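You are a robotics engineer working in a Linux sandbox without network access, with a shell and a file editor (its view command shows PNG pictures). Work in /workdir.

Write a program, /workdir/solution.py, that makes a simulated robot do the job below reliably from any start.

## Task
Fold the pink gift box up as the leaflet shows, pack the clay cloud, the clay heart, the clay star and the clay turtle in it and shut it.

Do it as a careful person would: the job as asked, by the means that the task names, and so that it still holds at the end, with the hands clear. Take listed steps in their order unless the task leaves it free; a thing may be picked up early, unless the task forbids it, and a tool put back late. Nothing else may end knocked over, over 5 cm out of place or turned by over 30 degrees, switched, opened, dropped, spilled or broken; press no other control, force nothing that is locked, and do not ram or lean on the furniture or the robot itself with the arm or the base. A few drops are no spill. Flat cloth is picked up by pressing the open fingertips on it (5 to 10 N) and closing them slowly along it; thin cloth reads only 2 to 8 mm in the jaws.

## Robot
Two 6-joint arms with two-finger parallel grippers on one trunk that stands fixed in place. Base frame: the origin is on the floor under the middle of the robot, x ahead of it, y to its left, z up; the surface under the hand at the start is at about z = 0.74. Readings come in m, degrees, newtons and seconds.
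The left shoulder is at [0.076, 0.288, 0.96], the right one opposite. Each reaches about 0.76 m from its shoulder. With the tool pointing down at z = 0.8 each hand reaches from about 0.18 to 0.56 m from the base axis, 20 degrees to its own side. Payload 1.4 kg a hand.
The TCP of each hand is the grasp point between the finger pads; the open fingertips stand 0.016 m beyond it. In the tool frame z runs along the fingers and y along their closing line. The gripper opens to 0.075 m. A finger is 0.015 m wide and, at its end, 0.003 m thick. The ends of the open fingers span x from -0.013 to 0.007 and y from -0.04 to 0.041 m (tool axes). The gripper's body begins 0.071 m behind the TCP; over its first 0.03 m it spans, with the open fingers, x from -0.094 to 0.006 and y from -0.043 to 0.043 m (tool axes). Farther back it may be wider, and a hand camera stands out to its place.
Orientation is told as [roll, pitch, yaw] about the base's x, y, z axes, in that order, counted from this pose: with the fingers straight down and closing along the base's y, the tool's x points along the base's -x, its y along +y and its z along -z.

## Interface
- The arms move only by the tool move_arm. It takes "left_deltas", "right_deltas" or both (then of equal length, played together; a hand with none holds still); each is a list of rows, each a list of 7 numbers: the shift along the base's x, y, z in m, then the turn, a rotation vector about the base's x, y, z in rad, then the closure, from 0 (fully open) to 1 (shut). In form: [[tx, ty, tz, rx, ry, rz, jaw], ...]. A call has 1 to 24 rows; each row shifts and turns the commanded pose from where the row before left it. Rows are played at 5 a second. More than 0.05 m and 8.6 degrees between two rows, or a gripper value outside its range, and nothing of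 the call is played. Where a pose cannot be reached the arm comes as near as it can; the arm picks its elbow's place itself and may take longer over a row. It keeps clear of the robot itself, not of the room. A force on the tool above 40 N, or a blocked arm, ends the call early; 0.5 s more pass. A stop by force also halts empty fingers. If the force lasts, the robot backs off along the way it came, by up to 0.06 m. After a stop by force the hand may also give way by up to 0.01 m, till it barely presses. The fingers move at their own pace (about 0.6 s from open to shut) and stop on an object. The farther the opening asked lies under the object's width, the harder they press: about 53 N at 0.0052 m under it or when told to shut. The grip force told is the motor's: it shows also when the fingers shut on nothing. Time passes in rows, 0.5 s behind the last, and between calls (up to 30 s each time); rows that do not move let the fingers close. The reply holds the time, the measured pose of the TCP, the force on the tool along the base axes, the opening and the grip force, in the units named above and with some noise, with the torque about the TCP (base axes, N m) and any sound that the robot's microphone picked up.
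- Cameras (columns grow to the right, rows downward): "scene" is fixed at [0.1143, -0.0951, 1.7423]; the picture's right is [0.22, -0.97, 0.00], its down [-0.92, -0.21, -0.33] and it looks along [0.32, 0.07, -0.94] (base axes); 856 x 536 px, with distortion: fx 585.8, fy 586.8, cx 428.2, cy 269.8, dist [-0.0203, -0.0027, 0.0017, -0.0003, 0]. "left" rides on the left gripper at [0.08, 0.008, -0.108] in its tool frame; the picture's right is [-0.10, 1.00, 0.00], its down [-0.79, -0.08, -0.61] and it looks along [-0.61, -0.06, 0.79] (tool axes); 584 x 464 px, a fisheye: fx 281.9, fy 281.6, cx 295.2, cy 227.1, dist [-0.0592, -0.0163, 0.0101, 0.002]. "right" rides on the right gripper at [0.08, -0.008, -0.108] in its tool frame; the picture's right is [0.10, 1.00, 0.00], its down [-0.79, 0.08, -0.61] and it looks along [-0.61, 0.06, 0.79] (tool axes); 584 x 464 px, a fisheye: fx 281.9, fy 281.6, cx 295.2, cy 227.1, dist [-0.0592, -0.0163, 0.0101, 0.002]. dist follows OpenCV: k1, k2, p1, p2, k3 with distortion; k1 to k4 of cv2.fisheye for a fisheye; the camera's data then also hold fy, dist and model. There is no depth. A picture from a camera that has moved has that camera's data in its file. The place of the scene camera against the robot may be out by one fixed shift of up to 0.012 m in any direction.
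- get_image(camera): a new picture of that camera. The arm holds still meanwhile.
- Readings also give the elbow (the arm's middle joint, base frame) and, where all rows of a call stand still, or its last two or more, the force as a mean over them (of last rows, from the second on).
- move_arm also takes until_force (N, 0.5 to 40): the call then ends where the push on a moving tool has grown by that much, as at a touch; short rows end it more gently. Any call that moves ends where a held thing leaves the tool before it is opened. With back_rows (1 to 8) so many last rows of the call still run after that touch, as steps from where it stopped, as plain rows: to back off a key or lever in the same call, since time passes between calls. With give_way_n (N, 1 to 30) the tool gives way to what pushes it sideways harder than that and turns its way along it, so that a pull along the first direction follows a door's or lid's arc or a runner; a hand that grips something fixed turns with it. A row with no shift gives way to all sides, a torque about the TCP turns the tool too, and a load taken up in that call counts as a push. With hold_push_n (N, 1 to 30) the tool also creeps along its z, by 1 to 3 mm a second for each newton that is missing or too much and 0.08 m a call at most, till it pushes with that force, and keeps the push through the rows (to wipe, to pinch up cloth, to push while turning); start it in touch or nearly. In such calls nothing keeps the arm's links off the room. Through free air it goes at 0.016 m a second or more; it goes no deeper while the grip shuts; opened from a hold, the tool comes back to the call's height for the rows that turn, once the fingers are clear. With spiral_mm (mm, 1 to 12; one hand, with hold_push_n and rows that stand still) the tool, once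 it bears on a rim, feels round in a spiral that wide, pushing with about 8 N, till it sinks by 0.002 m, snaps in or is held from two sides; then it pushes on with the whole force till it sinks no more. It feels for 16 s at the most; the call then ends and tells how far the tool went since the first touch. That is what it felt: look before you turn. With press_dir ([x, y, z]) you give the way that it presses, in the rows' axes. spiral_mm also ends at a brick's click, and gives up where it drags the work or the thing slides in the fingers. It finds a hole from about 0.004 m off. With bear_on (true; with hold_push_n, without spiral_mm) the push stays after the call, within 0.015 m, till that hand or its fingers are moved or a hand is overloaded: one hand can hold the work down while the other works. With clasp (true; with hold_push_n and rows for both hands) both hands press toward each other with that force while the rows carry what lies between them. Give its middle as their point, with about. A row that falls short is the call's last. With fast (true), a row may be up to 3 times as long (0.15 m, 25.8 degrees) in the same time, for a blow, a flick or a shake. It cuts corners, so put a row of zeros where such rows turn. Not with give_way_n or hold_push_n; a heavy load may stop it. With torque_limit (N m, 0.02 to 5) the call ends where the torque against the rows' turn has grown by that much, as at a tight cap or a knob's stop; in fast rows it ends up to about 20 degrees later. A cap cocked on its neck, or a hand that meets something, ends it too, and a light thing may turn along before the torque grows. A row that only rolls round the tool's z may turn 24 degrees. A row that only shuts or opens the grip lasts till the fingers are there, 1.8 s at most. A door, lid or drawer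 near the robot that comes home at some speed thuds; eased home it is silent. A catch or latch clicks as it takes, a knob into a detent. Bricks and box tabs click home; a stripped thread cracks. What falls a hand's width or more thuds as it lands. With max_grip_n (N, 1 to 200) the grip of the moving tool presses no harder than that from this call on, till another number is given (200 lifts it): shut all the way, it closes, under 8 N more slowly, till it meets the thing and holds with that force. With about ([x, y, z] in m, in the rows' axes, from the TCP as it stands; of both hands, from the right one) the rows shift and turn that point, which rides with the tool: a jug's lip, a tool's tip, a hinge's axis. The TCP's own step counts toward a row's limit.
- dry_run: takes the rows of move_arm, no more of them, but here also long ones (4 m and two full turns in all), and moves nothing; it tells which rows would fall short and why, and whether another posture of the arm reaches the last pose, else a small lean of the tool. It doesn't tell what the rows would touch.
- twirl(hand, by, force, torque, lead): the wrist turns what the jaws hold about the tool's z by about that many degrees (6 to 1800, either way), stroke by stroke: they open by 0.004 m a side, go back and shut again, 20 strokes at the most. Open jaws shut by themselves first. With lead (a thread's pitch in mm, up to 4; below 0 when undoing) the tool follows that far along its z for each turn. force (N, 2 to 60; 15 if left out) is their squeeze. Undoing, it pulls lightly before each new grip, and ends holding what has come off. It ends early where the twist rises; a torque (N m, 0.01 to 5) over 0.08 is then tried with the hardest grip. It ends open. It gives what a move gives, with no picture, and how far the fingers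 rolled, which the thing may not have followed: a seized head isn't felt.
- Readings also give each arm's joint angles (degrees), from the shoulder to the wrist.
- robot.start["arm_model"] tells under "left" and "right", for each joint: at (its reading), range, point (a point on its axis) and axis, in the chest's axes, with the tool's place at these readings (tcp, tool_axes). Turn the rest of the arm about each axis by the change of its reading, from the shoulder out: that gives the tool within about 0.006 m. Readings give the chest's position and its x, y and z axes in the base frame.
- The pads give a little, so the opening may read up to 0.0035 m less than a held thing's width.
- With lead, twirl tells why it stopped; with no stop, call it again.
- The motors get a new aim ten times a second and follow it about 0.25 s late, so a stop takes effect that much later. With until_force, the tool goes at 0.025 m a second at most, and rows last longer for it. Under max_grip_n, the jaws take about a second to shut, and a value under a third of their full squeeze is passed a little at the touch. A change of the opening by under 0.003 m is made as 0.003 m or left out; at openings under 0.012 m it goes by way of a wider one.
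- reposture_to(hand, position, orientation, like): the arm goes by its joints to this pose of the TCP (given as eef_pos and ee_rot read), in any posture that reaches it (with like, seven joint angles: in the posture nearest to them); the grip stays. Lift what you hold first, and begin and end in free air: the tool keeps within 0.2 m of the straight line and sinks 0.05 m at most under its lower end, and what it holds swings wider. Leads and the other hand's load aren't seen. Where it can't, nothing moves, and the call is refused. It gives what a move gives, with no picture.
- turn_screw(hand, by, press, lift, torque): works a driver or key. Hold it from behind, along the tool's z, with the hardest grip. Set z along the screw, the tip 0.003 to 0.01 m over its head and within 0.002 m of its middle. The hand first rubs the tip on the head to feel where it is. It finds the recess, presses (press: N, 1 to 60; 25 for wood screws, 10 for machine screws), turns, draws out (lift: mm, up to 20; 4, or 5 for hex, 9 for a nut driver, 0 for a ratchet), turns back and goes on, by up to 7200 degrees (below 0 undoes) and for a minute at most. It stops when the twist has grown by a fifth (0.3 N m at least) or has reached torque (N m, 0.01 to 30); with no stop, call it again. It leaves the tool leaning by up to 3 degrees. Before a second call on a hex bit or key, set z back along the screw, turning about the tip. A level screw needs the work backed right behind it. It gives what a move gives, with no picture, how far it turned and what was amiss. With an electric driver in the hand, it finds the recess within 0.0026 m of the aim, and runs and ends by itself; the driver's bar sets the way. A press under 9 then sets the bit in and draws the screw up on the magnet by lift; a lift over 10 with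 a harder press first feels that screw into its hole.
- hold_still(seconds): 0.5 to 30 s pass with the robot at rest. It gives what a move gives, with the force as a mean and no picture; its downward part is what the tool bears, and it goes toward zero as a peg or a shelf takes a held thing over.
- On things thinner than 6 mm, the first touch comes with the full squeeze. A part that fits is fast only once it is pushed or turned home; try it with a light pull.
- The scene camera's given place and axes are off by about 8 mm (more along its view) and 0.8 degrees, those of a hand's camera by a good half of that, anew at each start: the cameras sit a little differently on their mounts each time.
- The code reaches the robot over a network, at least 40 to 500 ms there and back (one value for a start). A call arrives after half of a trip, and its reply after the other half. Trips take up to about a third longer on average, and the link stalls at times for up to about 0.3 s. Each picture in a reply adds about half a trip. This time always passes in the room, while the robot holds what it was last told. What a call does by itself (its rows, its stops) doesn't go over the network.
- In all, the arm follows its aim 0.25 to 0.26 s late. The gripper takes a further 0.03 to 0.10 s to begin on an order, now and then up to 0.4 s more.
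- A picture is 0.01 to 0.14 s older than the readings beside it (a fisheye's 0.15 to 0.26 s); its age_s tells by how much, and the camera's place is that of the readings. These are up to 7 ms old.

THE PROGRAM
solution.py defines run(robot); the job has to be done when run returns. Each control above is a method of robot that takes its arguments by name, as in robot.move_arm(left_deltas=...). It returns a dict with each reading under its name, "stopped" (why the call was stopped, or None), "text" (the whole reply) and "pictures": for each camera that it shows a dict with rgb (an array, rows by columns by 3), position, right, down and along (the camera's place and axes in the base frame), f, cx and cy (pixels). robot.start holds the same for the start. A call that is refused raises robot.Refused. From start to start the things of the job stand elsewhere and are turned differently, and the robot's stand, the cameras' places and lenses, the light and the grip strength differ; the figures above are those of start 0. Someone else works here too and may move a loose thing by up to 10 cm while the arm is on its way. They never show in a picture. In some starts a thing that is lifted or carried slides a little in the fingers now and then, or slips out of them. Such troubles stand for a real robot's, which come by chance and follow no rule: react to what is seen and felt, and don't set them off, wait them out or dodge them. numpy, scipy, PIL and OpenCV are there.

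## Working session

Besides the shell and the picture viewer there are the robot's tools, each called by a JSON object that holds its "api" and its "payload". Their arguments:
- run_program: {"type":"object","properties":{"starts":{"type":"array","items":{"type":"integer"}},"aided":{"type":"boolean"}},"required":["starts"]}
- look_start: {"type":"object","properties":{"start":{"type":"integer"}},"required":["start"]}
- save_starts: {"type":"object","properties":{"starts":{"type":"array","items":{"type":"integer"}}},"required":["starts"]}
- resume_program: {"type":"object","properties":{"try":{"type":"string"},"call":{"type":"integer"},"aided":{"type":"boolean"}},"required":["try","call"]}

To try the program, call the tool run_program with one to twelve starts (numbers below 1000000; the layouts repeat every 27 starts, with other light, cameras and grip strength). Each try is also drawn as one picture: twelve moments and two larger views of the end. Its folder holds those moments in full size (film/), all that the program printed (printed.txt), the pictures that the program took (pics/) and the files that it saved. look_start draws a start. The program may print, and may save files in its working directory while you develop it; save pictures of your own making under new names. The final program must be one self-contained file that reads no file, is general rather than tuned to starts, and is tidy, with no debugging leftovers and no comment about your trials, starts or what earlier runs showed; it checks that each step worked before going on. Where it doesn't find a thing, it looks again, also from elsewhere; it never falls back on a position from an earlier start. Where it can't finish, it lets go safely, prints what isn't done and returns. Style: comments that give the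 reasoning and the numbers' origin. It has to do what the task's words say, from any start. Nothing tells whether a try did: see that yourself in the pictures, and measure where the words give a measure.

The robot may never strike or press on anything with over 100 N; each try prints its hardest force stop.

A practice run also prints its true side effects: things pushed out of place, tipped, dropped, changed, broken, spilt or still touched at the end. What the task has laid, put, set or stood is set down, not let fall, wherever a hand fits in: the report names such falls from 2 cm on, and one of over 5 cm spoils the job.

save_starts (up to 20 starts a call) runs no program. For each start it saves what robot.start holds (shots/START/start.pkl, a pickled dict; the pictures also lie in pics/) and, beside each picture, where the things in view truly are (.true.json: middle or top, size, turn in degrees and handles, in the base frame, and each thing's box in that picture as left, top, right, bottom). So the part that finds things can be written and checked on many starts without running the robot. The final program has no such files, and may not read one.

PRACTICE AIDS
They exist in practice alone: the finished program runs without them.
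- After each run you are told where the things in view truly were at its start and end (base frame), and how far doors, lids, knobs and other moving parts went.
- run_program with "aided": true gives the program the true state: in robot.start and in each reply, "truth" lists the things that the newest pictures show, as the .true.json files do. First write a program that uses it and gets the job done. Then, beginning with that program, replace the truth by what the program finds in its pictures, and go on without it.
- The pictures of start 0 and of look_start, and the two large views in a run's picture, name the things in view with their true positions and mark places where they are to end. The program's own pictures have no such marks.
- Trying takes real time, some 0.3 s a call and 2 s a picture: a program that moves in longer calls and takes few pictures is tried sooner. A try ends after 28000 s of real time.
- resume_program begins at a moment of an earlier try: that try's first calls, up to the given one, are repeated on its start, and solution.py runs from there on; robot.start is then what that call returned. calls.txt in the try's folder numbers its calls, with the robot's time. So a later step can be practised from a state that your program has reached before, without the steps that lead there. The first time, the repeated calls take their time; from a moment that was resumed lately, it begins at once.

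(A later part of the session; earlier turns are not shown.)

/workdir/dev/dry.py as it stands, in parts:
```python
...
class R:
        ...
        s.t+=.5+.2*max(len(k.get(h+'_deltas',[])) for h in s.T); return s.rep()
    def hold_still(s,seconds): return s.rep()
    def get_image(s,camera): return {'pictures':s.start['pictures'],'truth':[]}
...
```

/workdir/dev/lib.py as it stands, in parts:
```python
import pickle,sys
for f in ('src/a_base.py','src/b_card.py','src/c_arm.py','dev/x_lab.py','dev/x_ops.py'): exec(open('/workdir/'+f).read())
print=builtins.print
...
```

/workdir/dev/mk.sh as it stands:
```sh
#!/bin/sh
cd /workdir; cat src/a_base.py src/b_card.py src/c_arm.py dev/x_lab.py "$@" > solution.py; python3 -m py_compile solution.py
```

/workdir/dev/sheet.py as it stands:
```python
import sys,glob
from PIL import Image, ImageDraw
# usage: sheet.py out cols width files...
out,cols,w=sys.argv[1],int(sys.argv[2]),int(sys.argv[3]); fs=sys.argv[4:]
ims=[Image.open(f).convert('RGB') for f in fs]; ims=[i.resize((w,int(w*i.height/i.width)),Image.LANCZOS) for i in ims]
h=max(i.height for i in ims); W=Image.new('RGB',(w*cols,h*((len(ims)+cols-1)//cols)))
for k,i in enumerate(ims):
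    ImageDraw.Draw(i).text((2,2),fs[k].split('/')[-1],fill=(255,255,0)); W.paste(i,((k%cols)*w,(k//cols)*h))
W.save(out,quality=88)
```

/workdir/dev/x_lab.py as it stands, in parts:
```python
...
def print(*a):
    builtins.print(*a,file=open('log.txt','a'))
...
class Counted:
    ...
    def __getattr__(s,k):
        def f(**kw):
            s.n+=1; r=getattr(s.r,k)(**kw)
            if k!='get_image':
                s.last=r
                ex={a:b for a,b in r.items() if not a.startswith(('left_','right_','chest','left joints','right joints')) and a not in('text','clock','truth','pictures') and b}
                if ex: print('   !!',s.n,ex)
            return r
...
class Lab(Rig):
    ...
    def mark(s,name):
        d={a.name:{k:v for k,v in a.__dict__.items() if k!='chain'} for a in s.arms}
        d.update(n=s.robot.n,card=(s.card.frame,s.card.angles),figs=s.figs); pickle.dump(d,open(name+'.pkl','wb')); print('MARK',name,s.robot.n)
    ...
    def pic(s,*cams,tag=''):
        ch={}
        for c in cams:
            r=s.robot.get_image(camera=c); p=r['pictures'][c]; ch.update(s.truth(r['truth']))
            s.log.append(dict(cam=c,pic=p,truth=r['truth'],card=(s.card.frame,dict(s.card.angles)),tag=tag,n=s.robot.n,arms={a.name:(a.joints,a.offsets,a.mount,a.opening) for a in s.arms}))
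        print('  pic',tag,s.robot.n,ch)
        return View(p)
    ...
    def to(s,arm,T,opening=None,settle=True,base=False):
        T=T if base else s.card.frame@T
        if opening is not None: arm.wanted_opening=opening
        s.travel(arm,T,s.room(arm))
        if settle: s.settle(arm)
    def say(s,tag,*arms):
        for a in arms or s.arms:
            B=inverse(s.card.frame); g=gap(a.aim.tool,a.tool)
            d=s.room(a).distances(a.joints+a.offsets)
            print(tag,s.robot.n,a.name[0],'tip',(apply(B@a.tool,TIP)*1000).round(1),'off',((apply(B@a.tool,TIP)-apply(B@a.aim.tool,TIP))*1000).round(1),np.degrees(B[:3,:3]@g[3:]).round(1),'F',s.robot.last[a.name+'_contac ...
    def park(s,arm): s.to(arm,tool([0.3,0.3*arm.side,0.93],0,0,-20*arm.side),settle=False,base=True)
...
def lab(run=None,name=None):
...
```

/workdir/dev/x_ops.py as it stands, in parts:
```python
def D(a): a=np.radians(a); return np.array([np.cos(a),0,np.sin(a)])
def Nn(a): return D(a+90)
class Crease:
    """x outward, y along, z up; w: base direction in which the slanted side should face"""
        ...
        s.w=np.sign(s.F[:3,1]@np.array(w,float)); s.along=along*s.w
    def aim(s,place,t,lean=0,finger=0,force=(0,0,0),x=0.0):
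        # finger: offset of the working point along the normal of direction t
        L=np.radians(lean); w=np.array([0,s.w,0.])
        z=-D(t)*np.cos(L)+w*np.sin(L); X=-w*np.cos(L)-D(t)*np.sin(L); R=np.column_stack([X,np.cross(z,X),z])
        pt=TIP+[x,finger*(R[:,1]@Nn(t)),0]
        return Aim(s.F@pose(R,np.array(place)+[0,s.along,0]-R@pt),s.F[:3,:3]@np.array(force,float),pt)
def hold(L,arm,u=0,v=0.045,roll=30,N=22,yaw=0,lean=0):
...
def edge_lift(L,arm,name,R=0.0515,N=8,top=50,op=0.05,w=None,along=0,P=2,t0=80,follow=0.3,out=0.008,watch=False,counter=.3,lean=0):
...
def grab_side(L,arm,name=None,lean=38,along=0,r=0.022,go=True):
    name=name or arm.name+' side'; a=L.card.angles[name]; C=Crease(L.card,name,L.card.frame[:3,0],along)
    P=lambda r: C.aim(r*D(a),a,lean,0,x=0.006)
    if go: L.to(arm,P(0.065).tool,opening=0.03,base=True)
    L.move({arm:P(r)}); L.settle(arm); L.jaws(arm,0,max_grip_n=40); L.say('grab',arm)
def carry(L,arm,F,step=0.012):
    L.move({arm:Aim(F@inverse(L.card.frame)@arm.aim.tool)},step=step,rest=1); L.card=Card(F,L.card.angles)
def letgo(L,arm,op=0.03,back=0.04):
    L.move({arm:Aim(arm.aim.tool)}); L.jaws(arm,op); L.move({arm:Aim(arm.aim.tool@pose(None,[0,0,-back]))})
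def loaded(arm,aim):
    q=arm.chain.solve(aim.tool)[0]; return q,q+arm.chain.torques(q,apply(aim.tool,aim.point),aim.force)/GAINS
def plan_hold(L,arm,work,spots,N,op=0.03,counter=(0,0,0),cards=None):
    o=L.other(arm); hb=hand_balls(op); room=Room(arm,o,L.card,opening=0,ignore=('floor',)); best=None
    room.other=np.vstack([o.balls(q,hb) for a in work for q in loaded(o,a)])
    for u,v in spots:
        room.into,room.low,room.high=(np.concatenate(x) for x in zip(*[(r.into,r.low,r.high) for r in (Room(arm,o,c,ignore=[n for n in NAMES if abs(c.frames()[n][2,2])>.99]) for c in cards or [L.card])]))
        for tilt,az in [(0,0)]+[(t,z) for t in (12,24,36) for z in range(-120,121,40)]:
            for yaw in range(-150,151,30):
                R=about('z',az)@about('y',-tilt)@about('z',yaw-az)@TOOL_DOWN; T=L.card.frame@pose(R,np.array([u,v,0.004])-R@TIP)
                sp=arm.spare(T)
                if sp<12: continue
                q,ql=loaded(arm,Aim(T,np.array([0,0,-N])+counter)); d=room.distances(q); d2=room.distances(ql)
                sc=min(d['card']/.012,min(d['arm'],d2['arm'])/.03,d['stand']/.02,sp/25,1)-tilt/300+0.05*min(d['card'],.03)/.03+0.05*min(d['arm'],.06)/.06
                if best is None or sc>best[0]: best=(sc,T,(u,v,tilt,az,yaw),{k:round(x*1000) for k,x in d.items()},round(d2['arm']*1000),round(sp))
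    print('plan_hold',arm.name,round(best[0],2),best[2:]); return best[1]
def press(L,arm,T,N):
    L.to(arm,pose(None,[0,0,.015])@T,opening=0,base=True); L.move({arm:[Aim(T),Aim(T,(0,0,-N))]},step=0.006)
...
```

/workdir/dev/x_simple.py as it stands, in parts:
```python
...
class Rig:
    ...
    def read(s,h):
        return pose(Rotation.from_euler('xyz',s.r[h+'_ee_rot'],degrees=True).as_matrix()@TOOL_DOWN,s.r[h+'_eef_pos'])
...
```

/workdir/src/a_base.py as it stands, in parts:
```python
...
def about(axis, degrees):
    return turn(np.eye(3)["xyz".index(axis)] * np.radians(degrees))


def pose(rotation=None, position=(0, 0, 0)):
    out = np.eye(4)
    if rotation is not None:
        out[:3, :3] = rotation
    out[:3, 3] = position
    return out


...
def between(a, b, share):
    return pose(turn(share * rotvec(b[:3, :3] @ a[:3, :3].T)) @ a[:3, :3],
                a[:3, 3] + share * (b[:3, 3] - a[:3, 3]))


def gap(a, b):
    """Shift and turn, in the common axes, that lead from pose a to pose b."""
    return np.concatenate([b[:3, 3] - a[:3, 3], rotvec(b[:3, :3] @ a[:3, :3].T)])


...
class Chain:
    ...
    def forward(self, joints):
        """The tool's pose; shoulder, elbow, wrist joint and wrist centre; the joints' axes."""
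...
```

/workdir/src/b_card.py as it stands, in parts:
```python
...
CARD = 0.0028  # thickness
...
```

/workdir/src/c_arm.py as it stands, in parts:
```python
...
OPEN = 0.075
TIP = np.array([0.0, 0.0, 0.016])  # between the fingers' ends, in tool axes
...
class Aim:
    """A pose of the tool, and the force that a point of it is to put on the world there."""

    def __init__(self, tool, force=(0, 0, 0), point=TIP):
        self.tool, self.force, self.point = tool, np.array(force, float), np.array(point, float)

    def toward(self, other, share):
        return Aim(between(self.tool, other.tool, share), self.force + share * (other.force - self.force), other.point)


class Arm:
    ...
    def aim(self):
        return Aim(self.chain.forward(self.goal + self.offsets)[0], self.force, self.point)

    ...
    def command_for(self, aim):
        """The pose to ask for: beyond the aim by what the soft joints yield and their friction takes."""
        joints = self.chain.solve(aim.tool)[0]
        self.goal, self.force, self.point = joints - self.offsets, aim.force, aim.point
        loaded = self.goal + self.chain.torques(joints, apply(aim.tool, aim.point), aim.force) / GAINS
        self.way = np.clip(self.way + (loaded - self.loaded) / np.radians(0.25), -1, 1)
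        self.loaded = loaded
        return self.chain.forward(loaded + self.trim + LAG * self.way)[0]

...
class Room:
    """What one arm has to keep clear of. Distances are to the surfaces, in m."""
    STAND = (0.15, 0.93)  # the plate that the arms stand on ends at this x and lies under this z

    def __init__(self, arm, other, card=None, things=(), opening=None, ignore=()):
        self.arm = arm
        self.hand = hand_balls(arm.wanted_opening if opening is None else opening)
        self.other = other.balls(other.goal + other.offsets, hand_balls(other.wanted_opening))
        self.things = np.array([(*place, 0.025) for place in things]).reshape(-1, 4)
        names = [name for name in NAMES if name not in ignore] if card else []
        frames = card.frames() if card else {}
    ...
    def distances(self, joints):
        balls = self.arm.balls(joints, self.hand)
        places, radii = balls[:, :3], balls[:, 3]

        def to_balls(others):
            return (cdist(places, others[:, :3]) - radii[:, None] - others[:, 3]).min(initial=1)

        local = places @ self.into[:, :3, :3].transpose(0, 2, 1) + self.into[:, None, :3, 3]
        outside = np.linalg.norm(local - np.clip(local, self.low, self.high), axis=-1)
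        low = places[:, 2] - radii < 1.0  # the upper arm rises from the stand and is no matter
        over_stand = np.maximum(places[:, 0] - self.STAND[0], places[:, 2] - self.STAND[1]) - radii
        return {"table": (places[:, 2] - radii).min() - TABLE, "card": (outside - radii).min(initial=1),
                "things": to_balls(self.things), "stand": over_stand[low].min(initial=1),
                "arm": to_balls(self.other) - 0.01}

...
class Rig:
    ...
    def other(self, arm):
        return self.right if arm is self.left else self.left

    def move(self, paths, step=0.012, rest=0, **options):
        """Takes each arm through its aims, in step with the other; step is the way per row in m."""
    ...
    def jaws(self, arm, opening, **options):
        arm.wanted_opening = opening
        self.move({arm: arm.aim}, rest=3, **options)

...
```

View /workdir/pics/g.png

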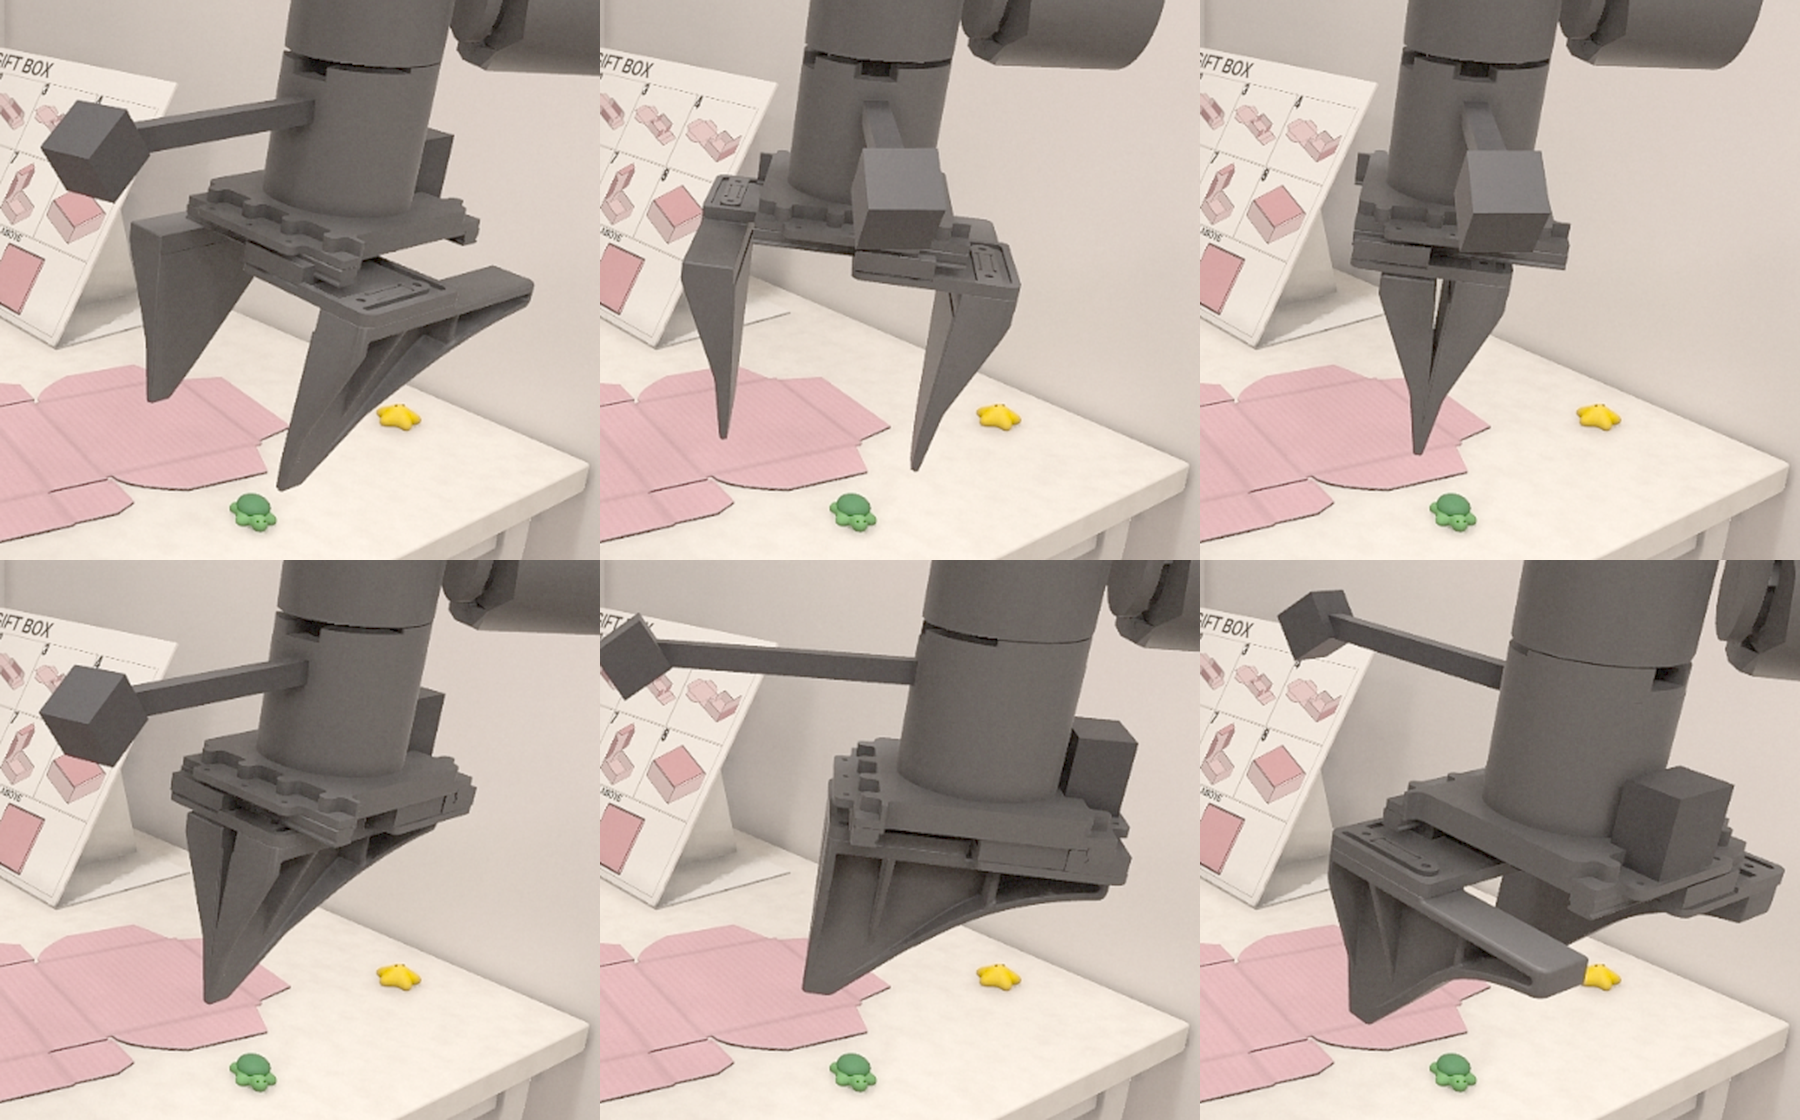

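```bash
cd /workdir
cat dev/t2.py; python3 dev/sheet.py pics/s.jpg 5 380 $(for i in 0 1 2 3 4 5 6 7 8 9 10 11 12 13 14 15 16 17 18 20; do echo shots/$i/pics/000_scene.png; done)
```

```text
import json,pickle
exec(open('src/a_base.py').read());exec(open('src/b_card.py').read())
S=300
tiles=[]
for s in range(27):
    seen={}
    for c in ('scene','left','right'):
        for t in json.load(open(f'shots/{s}/pics/000_{c}.true.json'))['things']: seen[t['name']]=t
    st=pickle.load(open(f'shots/{s}/start.pkl','rb')); v=View(st['pictures']['scene'])
    W,H=300,250; k=270.
    gy,gx=np.meshgrid(0.55-np.arange(W)/k,0.93-np.arange(H)/k)
    px=v.project(apply(inverse(v.frame),np.stack([gx,gy,np.full_like(gx,0.74)],-1))).astype('float32')
    im=cv2.remap(v.rgb,px[...,0],px[...,1],cv2.INTER_LINEAR)[...,::-1].copy()
    P=lambda p:(int((0.55-p[1])*k),int((0.93-p[0])*k))
    b=seen['pink gift box']; B=pose(about('z',b['yaw']+90),b['centre'])
    for p in apply(B,np.column_stack([EDGE_POINT,0*EDGE_PANEL])): cv2.circle(im,P(p),0,(255,0,255),-1)
    for n,c in (('cloud',(255,200,0)),('heart',(0,0,255)),('star',(0,255,255)),('turtle',(0,200,0))):
        if 'clay '+n in seen: cv2.circle(im,P(seen['clay '+n]['centre']),5,c,2)
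    for n,t in seen.items():
        if not n.startswith(('clay','pink')): print(s,n,t['centre'],t['yaw'])
    for y in (.3,-.3): cv2.circle(im,P((.06,y)),4,(255,255,255),-1)
    cv2.line(im,P((0,0)),P((.9,0)),(255,255,255),1)
    cv2.putText(im,str(s),(3,15),0,0.5,(0,255,0),1); tiles.append(im)
tiles+=[0*tiles[0]]*3
cv2.imwrite('pics/s.jpg',np.vstack([np.hstack(tiles[i:i+6]) for i in range(0,30,6)]))
```

View /workdir/pics/s.jpg

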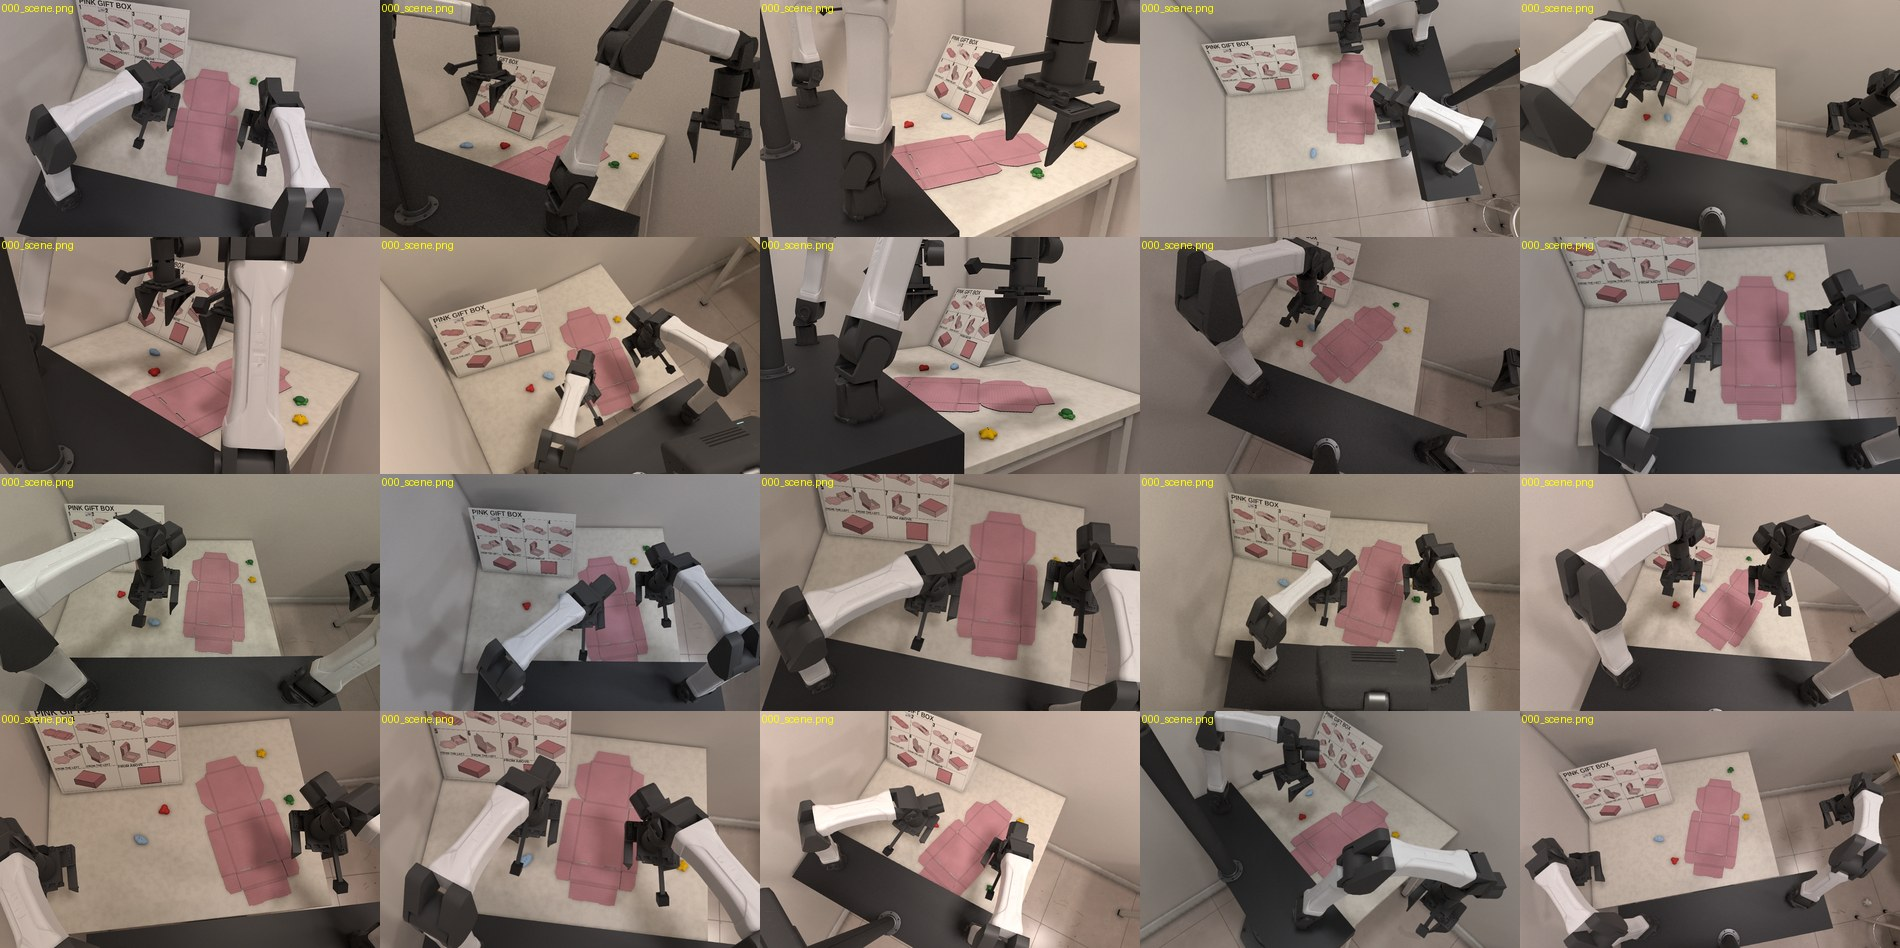

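```bash
cd /workdir; python3 dev/t2.py | head -30
```

```text
4 box leaflet [0.595, 0.403, 0.873] -106.0
```

View /workdir/pics/s.jpg

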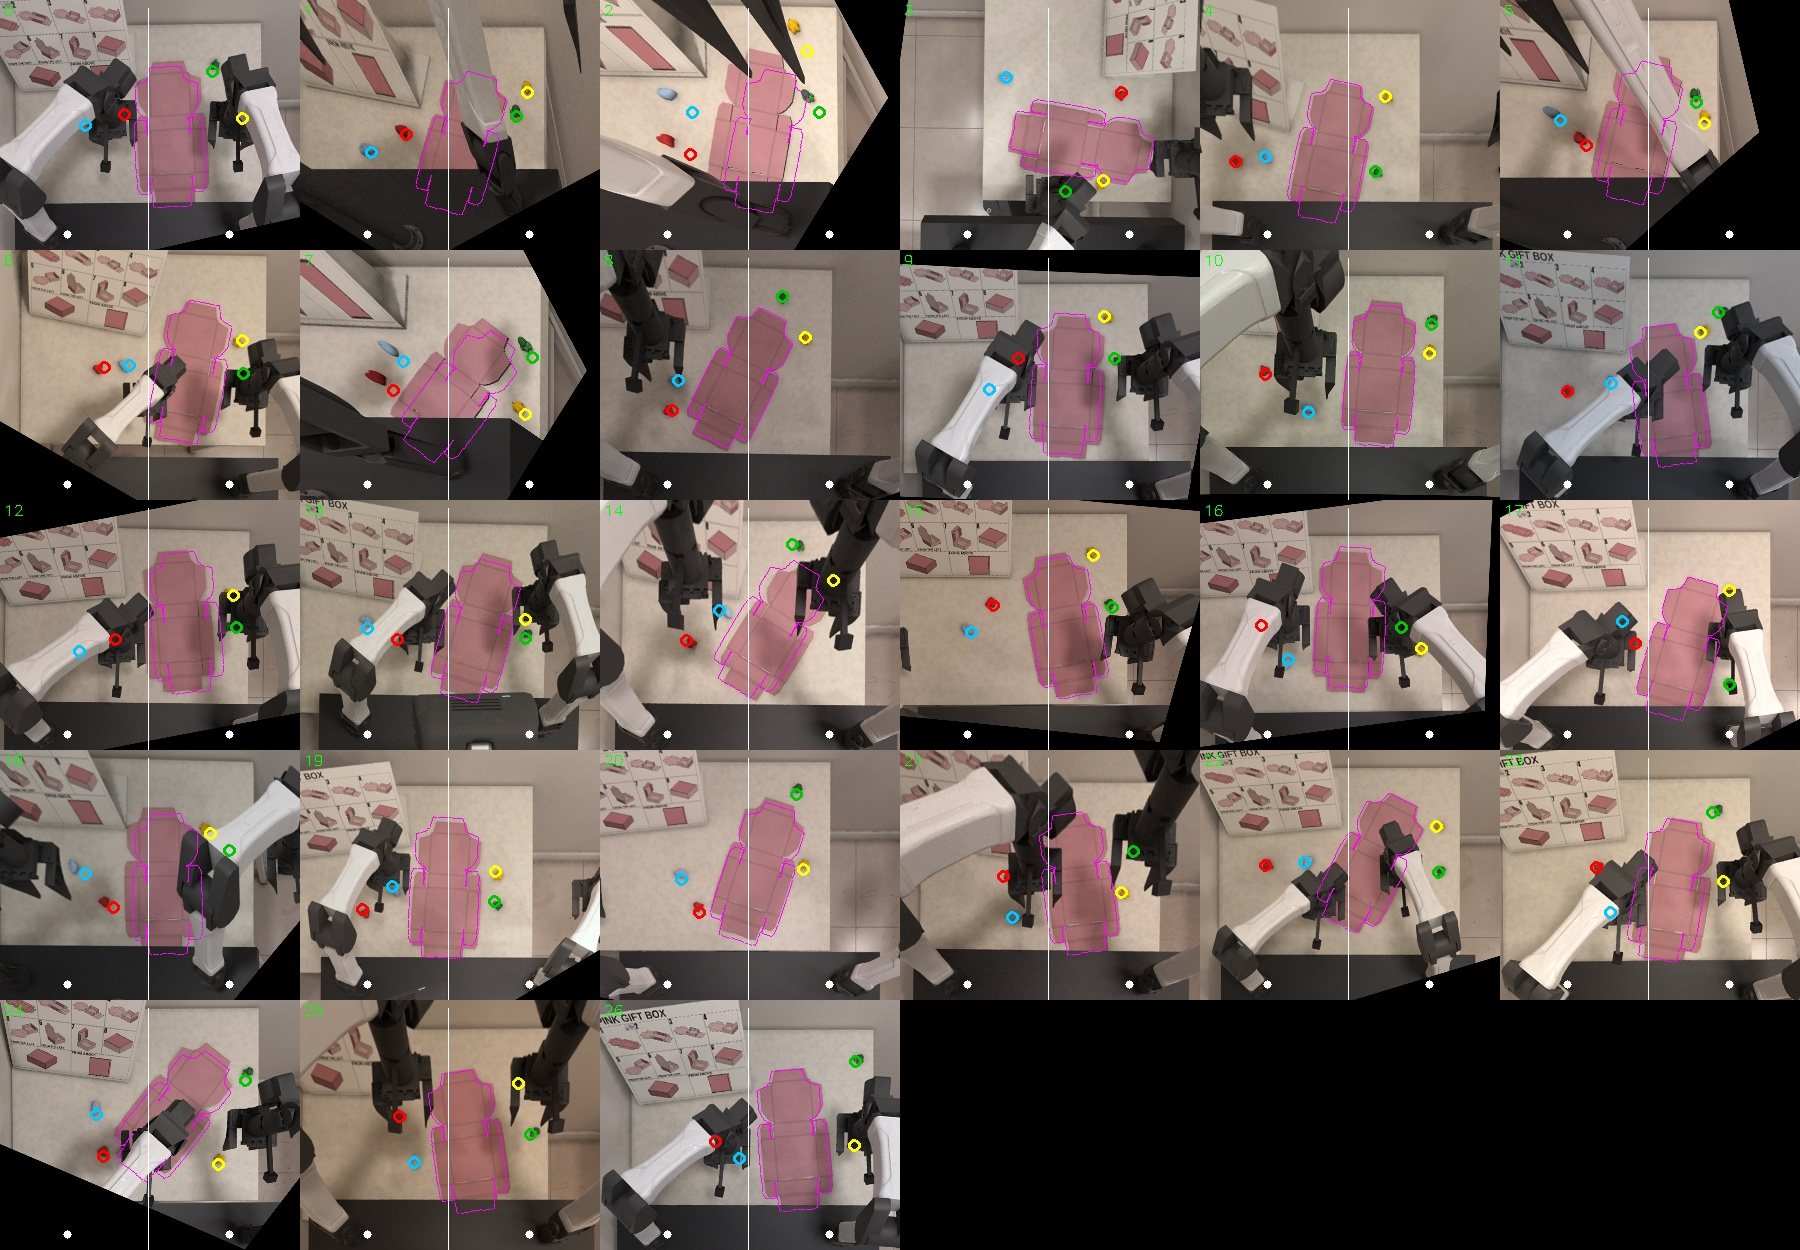

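```bash
cd /workdir; python3 - <<'E'
s=open('src/c_arm.py').read()
s=s.replace('''    """A pose of the tool, and the force that a point of it is to put on the world there."""

    def __init__(self, tool, force=(0, 0, 0), point=TIP):
        self.tool, self.force, self.point = tool, np.array(force, float), np.array(point, float)

    def toward(self, other, share):
        return Aim(between(self.tool, other.tool, share), self.force + share * (other.force - self.force), other.point)
''','''    """A pose of the tool, the force that a point of it is to put on the world there, and the jaws' opening."""

    def __init__(self, tool, force=(0, 0, 0), point=TIP, opening=None):
        self.tool, self.force, self.point = tool, np.array(force, float), np.array(point, float)
        self.opening = opening

    def toward(self, other, share):
        opening = None if other.opening is None else self.opening + share * (other.opening - self.opening)
        return Aim(between(self.tool, other.tool, share), self.force + share * (other.force - self.force),
                   other.point, opening)
''')
s=s.replace("return Aim(self.chain.forward(self.goal + self.offsets)[0], self.force, self.point)","return Aim(self.chain.forward(self.goal + self.offsets)[0], self.force, self.point, self.wanted_opening)")
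s=s.replace("""        self.goal, self.force, self.point = joints - self.offsets, aim.force, aim.point
""","""        self.goal, self.force, self.point = joints - self.offsets, aim.force, aim.point
        if aim.opening is not None:
            self.wanted_opening = aim.opening
""")
s=s.replace("""        over_stand = np.maximum(places[:, 0] - self.STAND[0], places[:, 2] - self.STAND[1]) - radii
""","""        over_stand = np.maximum(places[:, 0] - self.STAND[0], places[:, 2] - self.STAND[1]) - radii
""").replace("STAND = (0.15, 0.93)","STAND = (0.18, 0.93)")
open('src/c_arm.py','w').write(s)
s=open('dev/x_ops.py').read()
s=s.replace("def aim(s,place,t,lean=0,finger=0,force=(0,0,0),x=0.0):","def aim(s,place,t,lean=0,finger=0,force=(0,0,0),x=0.0,op=None):").replace("s.F[:3,:3]@np.array(force,float),pt)","s.F[:3,:3]@np.array(force,float),pt,op)")
s=s.replace("ignore=('floor',)); best=None","ignore=('floor',)); best=[]")
s=s.replace("if best is None or sc>best[0]: best=(sc,T,(u,v,tilt,az,yaw),{k:round(x*1000) for k,x in d.items()},round(d2['arm']*1000),round(sp))","best.append((sc,T,(u,v,tilt,az,yaw),{k:round(x*1000) for k,x in d.items()},round(d2['arm']*1000),round(sp),ql))")
s=s.replace("    print('plan_hold',arm.name,round(best[0],2),best[2:]); return best[1]","""    best.sort(key=lambda b:-b[0])
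    for b in best[:40]:
        t=allowed(L,{o:[loaded(o,a)[1] for a in work],arm:[b[-1]]*len(work)})
        if t is None: break
        print('  no:',b[2],t)
    print('plan_hold',arm.name,round(b[0],2),b[2:-1]); return b[1]
def allowed(L,qs):
    rows={}
    for a,q in qs.items():
        Ts=[a.command]+[a.chain.forward(x-a.offsets)[0] for x in q]; rows[a.name+'_deltas']=[[*map(float,gap(p,r)),float(1-a.wanted_opening/OPEN)] for p,r in zip(Ts,Ts[1:])]
    t=L.robot.dry_run(**rows)['text']
    return None if 'every row' in t and 'short' not in t else t[:160]""")
open('dev/x_ops.py','w').write(s)
s=open('dev/x_lab.py').read()
s=s.replace("if k!='get_image':","if k not in('get_image','dry_run'):")
open('dev/x_lab.py','w').write(s)
s=open('dev/dry.py').read()
s=s.replace("    def hold_still","    def dry_run(s,**k): return {'text':'every row'}\n    def hold_still")
open('dev/dry.py','w').write(s)
E
cat > dev/e9.py <<'E'
def curl_aims(L,lean=15,along=-0.012):
    C=Crease(L.card,'front',L.card.frame[:3,1],along); out={}
    for th in range(0,181,10):
        a=90+th; r=0.035
        p=np.array([0,0,.051])+(0.007*D(min(a,180)))+r*D(a)-Nn(a)*CARD/2
        t=np.interp(th,[0,40,90,130,180],[80,75,65,70,90])
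        op=np.clip((CARD/2-p[0])/np.sin(np.radians(t)),0.0,.05) if th>=80 else .05
        out[th]=C.aim(p,t,lean,op/2,np.interp(th,[0,90,120,180],[5,6,4,0])*Nn(a),x=.006,op=op)
    return out
@lab('024_start19','ears')
def run(L):
    R,Lf=L.right,L.left
    L.park(Lf); grab_side(L,R); carry(L,R,pose(about('z',-3),[.475,-.02,.74])); letgo(L,R); L.park(R); L.pic('scene','right')
    C=Crease(L.card,'front',L.card.frame[:3,1],-0.012); cu=curl_aims(L)
    work=[C.aim(0.1*D(a),80,15,0.025,-8*D(a)) for a in (0,30,55)]+[cu[k] for k in (0,50,90,130,180)]
    press(L,Lf,plan_hold(L,Lf,work,[(0.04,0.01),(0.04,0.03),(0.055,0.0)],18,0.05),18); L.say('hold',Lf)
    for k in range(3):
        edge_lift(L,R,'front',R=0.106,N=8,top=60,w=L.card.frame[:3,1],P=2.5,watch=True,lean=15,follow=0,along=-0.012)
        if L.card.angles['front']>10: break
    L.pic('left','scene'); L.mark('frontlift')
E
grep -n "op/2" dev/x_ops.py | head; dev/mk.sh dev/x_ops.py dev/e9.py; python3 dev/dry.py
```

```text
23:    F=lambda r,z,f=(0,0,0): C.aim((r,0,z-CARD/2),t0,lean,-op/2,f,x=.006*(lean>0))
27:    arc=lambda a,N: C.aim(R*D(a)-Nn(a)*0.001,t0+a*follow,lean,-op/2,-N*D(a)+P*min(1,a/20)*Nn(a),x=.006*(lean>0))
34:    U=lambda p,t,f=(0,0,0): C.aim(p,t,lean,-op/2,f,x=0.006)
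39:    U=lambda p,t,f=(0,0,0): C.aim(p,t,lean,-op/2,f,x=0.006)
resume 024_start19 call 233
plan_hold left 0.44 ((0.055, 0.0, 36, -80, -60), {'table': 0, 'card': 15, 'things': 1000, 'stand': 36, 'arm': 27}, 15, 20)
MARK frontlift 266

time 38
```

```bash
cd /workdir; cat > dev/e9.py <<'E'
def curl_aims(L,lean=15,along=-0.03):
    C=Crease(L.card,'front',L.card.frame[:3,1],along); out={}
    for th in range(0,181,10):
        a=90+th; r=0.035
        p=np.array([0,0,.051])+(0.007*D(min(a,180)))+r*D(a)-Nn(a)*CARD/2
        t=np.interp(th,[0,40,90,130,180],[80,75,65,70,90])
        op=np.clip((CARD/2-p[0])/np.sin(np.radians(t)),0.0,.05) if th>=80 else .05
        out[th]=C.aim(p,t,lean,op/2,np.interp(th,[0,90,120,180],[5,6,4,0])*Nn(a),x=.006,op=op)
    return out
@lab('024_start19','ears')
def run(L):
    R,Lf=L.right,L.left
    L.park(Lf); grab_side(L,R); carry(L,R,pose(about('z',-3),[.455,-.0,.74])); letgo(L,R); L.park(R); L.pic('scene','right')
    C=Crease(L.card,'front',L.card.frame[:3,1],-0.03); cu=curl_aims(L)
    work=[C.aim(0.1*D(a),80,15,-0.025,-6*D(a)) for a in (0,30,55)]+[cu[k] for k in (0,50,90,130,180)]
    press(L,Lf,plan_hold(L,Lf,work,[(0.025,0.01),(0.025,0.03),(0.035,0.02)],22,0.05),22); L.say('hold',Lf)
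    for k in range(3):
        edge_lift(L,R,'front',R=0.106,N=6.5,top=80,w=L.card.frame[:3,1],P=2.5,watch=True,lean=15,follow=0,along=-0.03)
        if L.card.angles['front']>10: break
    L.pic('left','scene'); L.mark('frontlift')
    a0=L.card.angles['front']; op=.05
    S=lambda r,a,f=0: C.aim(r*D(a)-Nn(a)*.003,80,15,op/2,f*Nn(a),x=.006,op=op)
    L.to(R,C.aim(.106*D(a0)+[.015,0,-.008],80,15,op/2,x=.006).tool,opening=op,base=True)
    L.move({R:[C.aim(.106*D(a)+[.004,0,-.008-(a-a0)/(90-a0)*.004],80,15,op/2,2*Nn(a),x=.006,op=op) for a in np.linspace(a0,90,6)]}); L.say('up',R); L.pic('right','left',tag='up')
    for th in range(20,181,20):
        L.move({R:[cu[th-10],cu[th]]},step=.006); L.say('curl %d'%th,R); L.pic('right','left',tag='curl')
    L.jaws(R,0,max_grip_n=30); L.say('squeezed',R); L.pic('right','left'); L.mark('squeezed')
    L.jaws(R,.03); L.move({R:Aim(pose(None,[0,0,.06])@R.aim.tool)}); L.pic('right','left','scene'); L.mark('front')
E
dev/mk.sh dev/x_ops.py dev/e9.py; python3 dev/dry.py -v | grep -v "^  pic" | cut -c1-200
```

```text
resume 024_start19 call 233
grab 237 r tip [  0.4 -84.9  24.5] off [-4.3 -2.8 -2. ] [-0.1 -0.2 -0.3] F [0, 0, 0] op 0.0 spare 40 {'card': -4}
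plan_hold left 0.58 ((0.035, 0.02, 36, -80, -60), {'table': 0, 'card': 12, 'things': 1000, 'stand': 63, 'arm': 20}, 25, 58)
hold 247 l tip [-45.1  82.2 -89. ] off [-80.1  62.2 -93. ] [15.5 14.4 -0.1] F [0, 0, 0] op 0.0 spare 58 {'card': -28, 'things': -9}
seat 249 r tip [-182.2  -39.4   -6.5] off [-11.1 -15.2 -12.3] [-2.4  1.4  0.5] F [0, 0, 0] op 50.0 spare 52 {'card': -2, 'stand': 16}
in 250 r tip [-118.9  -14.4   26. ] off [44.3  9.8 20.2] [ 2.8 -9.6 -1.9] F [0, 0, 0] op 50.0 spare 53 {'card': 5}
arc 10 251 r tip [-115.2  -12.8   50.6] off [46.5 11.4 25.9] [  3.3 -10.1  -1.9] F [0, 0, 0] op 50.0 spare 54 {'card': 9}
arc 20 253 r tip [-108.7  -13.3   69.6] off [48.4 10.9 27. ] [  3.3 -10.6  -2. ] F [0, 0, 0] op 50.0 spare 56 {'card': 18}
arc 30 255 r tip [-105.2  -14.7   82.5] off [44.2  9.5 23.1] [ 3.2 -9.6 -1.6] F [0, 0, 0] op 50.0 spare 59 {}
arc 40 257 r tip [-98.  -17.9  93.8] off [41.   6.3 19.2] [ 2.6 -8.8 -1.5] F [0, 0, 0] op 50.0 spare 62 {}
arc 50 259 r tip [-90.4 -22.1  97.5] off [35.7  2.1  9.6] [ 1.3 -7.4 -1.2] F [0, 0, 0] op 50.0 spare 58 {}
arc 60 261 r tip [-81.3 -25.4 100.6] off [29.8 -1.2  2. ] [ 0.4 -5.9 -1. ] F [0, 0, 0] op 50.0 spare 55 {}
arc 70 263 r tip [-71.1 -28.  103.3] off [23.2 -3.8 -3.3] [-0.2 -4.3 -0.7] F [0, 0, 0] op 50.0 spare 52 {}
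arc 80 265 r tip [-60.8 -30.3 102.9] off [15.7 -6.1 -8.6] [-0.9 -2.6 -0.5] F [0, 0, 0] op 50.0 spare 50 {}
MARK frontlift 270
up 272 r tip [-96.2 -22.1  97.8] off [14.1  2.1  5.2] [ 1.1 -2.8 -0.2] F [0, 0, 0] op 50.0 spare 56 {}
curl 20 275 r tip [-64.3 -24.7  94.7] off [28.9 -0.5  6.3] [ 0.9 -6.  -1.2] F [0, 0, 0] op 50.0 spare 59 {}
curl 40 278 r tip [-64.8 -32.6  75.7] off [15.3 -8.4 -4.8] [-0.6 -3.  -1. ] F [0, 0, 0] op 50.0 spare 63 {'card': 5}
curl 60 281 r tip [-73.2 -35.5  53.8] off [ -3.3 -11.3 -14.2] [-1.8  0.4 -0.1] F [0, 0, 0] op 50.0 spare 65 {'card': 9}
curl 80 284 r tip [-81.6 -41.6  30.2] off [-19.4 -17.4 -23.2] [-3.1  3.9  0.3] F [0, 0, 0] op 46.2 spare 62 {'card': 2}
curl 100 287 r tip [-89.1 -39.4  16.3] off [-27.2 -15.2 -23.3] [-2.6  6.3  0.3] F [0, 0, 0] op 47.1 spare 61 {'card': -3}
curl 120 290 r tip [-88.8 -37.6  11.3] off [-25.1 -13.4 -18.6] [-2.   5.8 -0. ] F [0, 0, 0] op 42.3 spare 62 {'card': -4}
curl 140 293 r tip [-86.3 -32.8  12.3] off [-18.9  -8.6 -11.1] [-1.1  4.3 -0.1] F [0, 0, 0] op 33.3 spare 66 {'card': -3}
curl 160 296 r tip [-81.3 -28.1  16.3] off [-9.1 -3.9 -3.7] [-0.3  2.   0.3] F [0, 0, 0] op 21.9 spare 65 {'card': 2}
curl 180 299 r tip [-76.5 -24.8  19.7] off [ 1.5 -0.6  0.7] [ 0.5 -0.1  0.1] F [0, 0, 0] op 9.8 spare 56 {'card': -7}
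squeezed 302 r tip [-76.5 -24.8  19.7] off [ 1.5 -0.6  0.7] [ 0.5 -0.1  0.1] F [0, 0, 0] op 0.0 spare 56 {'card': -7}
MARK squeezed 304
MARK front 309

time 59
```

{"api": "resume_program", "payload": {"try": "024_start19", "call": 233, "aided": true}}

```text
start 19: the program ran to its end; ended at 592 s after 86 calls; force stops 0; side effects: giftbox is still touched; giftbox inner is still touched; picture: runs/027_start19/film.png
truly, at the start (base frame, m): pink gift box middle [0.35, 0.018, 0.741], turned -93.0 degrees; clay cloud middle [0.424, 0.207, 0.749], turned -146.0 degrees; pink gift box inside top [0.352, 0.018, 0.743], turned -93.0 degrees; clay heart middle [0.338, 0.32, 0.749], turned 172.0 degrees; clay star middle [0.479, -0.173, 0.749], turned -18.0 degrees; clay turtle middle [0.369, -0.171, 0.749], turned 141.0 degrees; pink gift box left side middle [0.356, 0.12, 0.741], turned to -0.0 degrees (shut 90.0, open 0.0); pink gift box left back ear middle [0.462, 0.114, 0.741], turned to 0.0 degrees (shut 90.0, open 0.0); pink gift box left front ear middle [0.249, 0.126, 0.741], turned to -0.0 degrees (shut 90.0, open 0.0); pink gift box back wall middle [0.457, 0.012, 0.741], turned to -0.0 degrees (shut 90.0, open 0.0); pink gift box front wall middle [0.243, 0.025, 0.741], turned to -0.0 degrees (shut 90.0, open 0.0); pink gift box wall top middle [0.214, 0.026, 0.741], turned to -0.0 degrees (shut 90.0, open 0.0); pink gift box left lid wing middle [0.567, 0.097, 0.741], turned to 0.0 degrees (shut 90.0, open 0.0); pink gift box inner wall middle [0.185, 0.028, 0.741], turned to 0.0 degrees (shut 90.0, open 0.0); pink gift box right side middle [0.344, -0.084, 0.741], turned to -0.0 degrees (shut 90.0, open 0.0); pink gift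 box lid middle [0.559, 0.006, 0.741], turned to 0.0 degrees (shut 90.0, open 0.0)
truly, at the end (base frame, m): pink gift box middle [0.455, 0.003, 0.756], turned -93.0 degrees; clay cloud middle [0.424, 0.207, 0.749], turned -146.0 degrees; pink gift box inside top [0.457, 0.003, 0.758], turned -93.0 degrees; clay star middle [0.479, -0.173, 0.749], turned -18.0 degrees; clay turtle middle [0.369, -0.171, 0.749], turned 141.0 degrees; pink gift box right front ear middle [0.377, -0.049, 0.804], turned to 80.4 degrees (shut 90.0, open 0.0); pink gift box front wall middle [0.366, 0.008, 0.795], turned to 57.2 degrees (shut 90.0, open 0.0); pink gift box wall top middle [0.356, 0.008, 0.822], turned to 17.9 degrees (shut 90.0, open 0.0); pink gift box inner wall middle [0.353, 0.008, 0.851], turned to -0.9 degrees (shut 90.0, open 0.0); pink gift box left back ear middle [0.548, 0.053, 0.771], turned to 74.0 degrees (shut 90.0, open 0.0); pink gift box left side middle [0.464, 0.084, 0.781], turned to 78.5 degrees (shut 90.0, open 0.0); pink gift box back wall middle [0.561, -0.003, 0.741], turned to 10.6 degrees (shut 90.0, open 0.0); pink gift box left front ear middle [0.384, 0.06, 0.802], turned to 83.3 degrees (shut 90.0, open 0.0); pink gift box right back ear middle [0.541, -0.058, 0.773], turned to 78.6 degrees (shut 90.0, open 0.0); pink gift box right side middle [0.456, -0.081, 0.781], turned to 73.7 degrees (shut 90.0, open 0.0); pink gift box lid middle [0.663, -0.008, 0.742], turned to -0.0 degrees (shut 90.0, open 0.0)
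truly, parts that move: pink gift box left side turns from 90 (shut) to 0 (open) degrees: -0 at the start, -0 to 80.8 on the way, 78.5 at the end; pink gift box left back ear turns from 90 (shut) to 0 (open) degrees: 0 at the start, -5.5 to 137.6 on the way, 74 at the end; pink gift box left front ear turns from 90 (shut) to 0 (open) degrees: -0 at the start, -0 to 84.3 on the way, 83.3 at the end; pink gift box back wall turns from 90 (shut) to 0 (open) degrees: -0 at the start, -1.1 to 10.6 on the way, 10.6 at the end; pink gift box front wall turns from 90 (shut) to 0 (open) degrees: -0 at the start, -2.8 to 69 on the way, 57.2 at the end; pink gift box wall top turns from 90 (shut) to 0 (open) degrees: -0 at the start, -0.2 to 46.8 on the way, 17.9 at the end; pink gift box left lid wing turns from 90 (shut) to 0 (open) degrees: 0 at the start, 0 to 0 on the way, 0 at the end; pink gift box inner wall turns from 90 (shut) to 0 (open) degrees: 0 at the start, -0.9 to 14.5 on the way, -0.9 at the end
```

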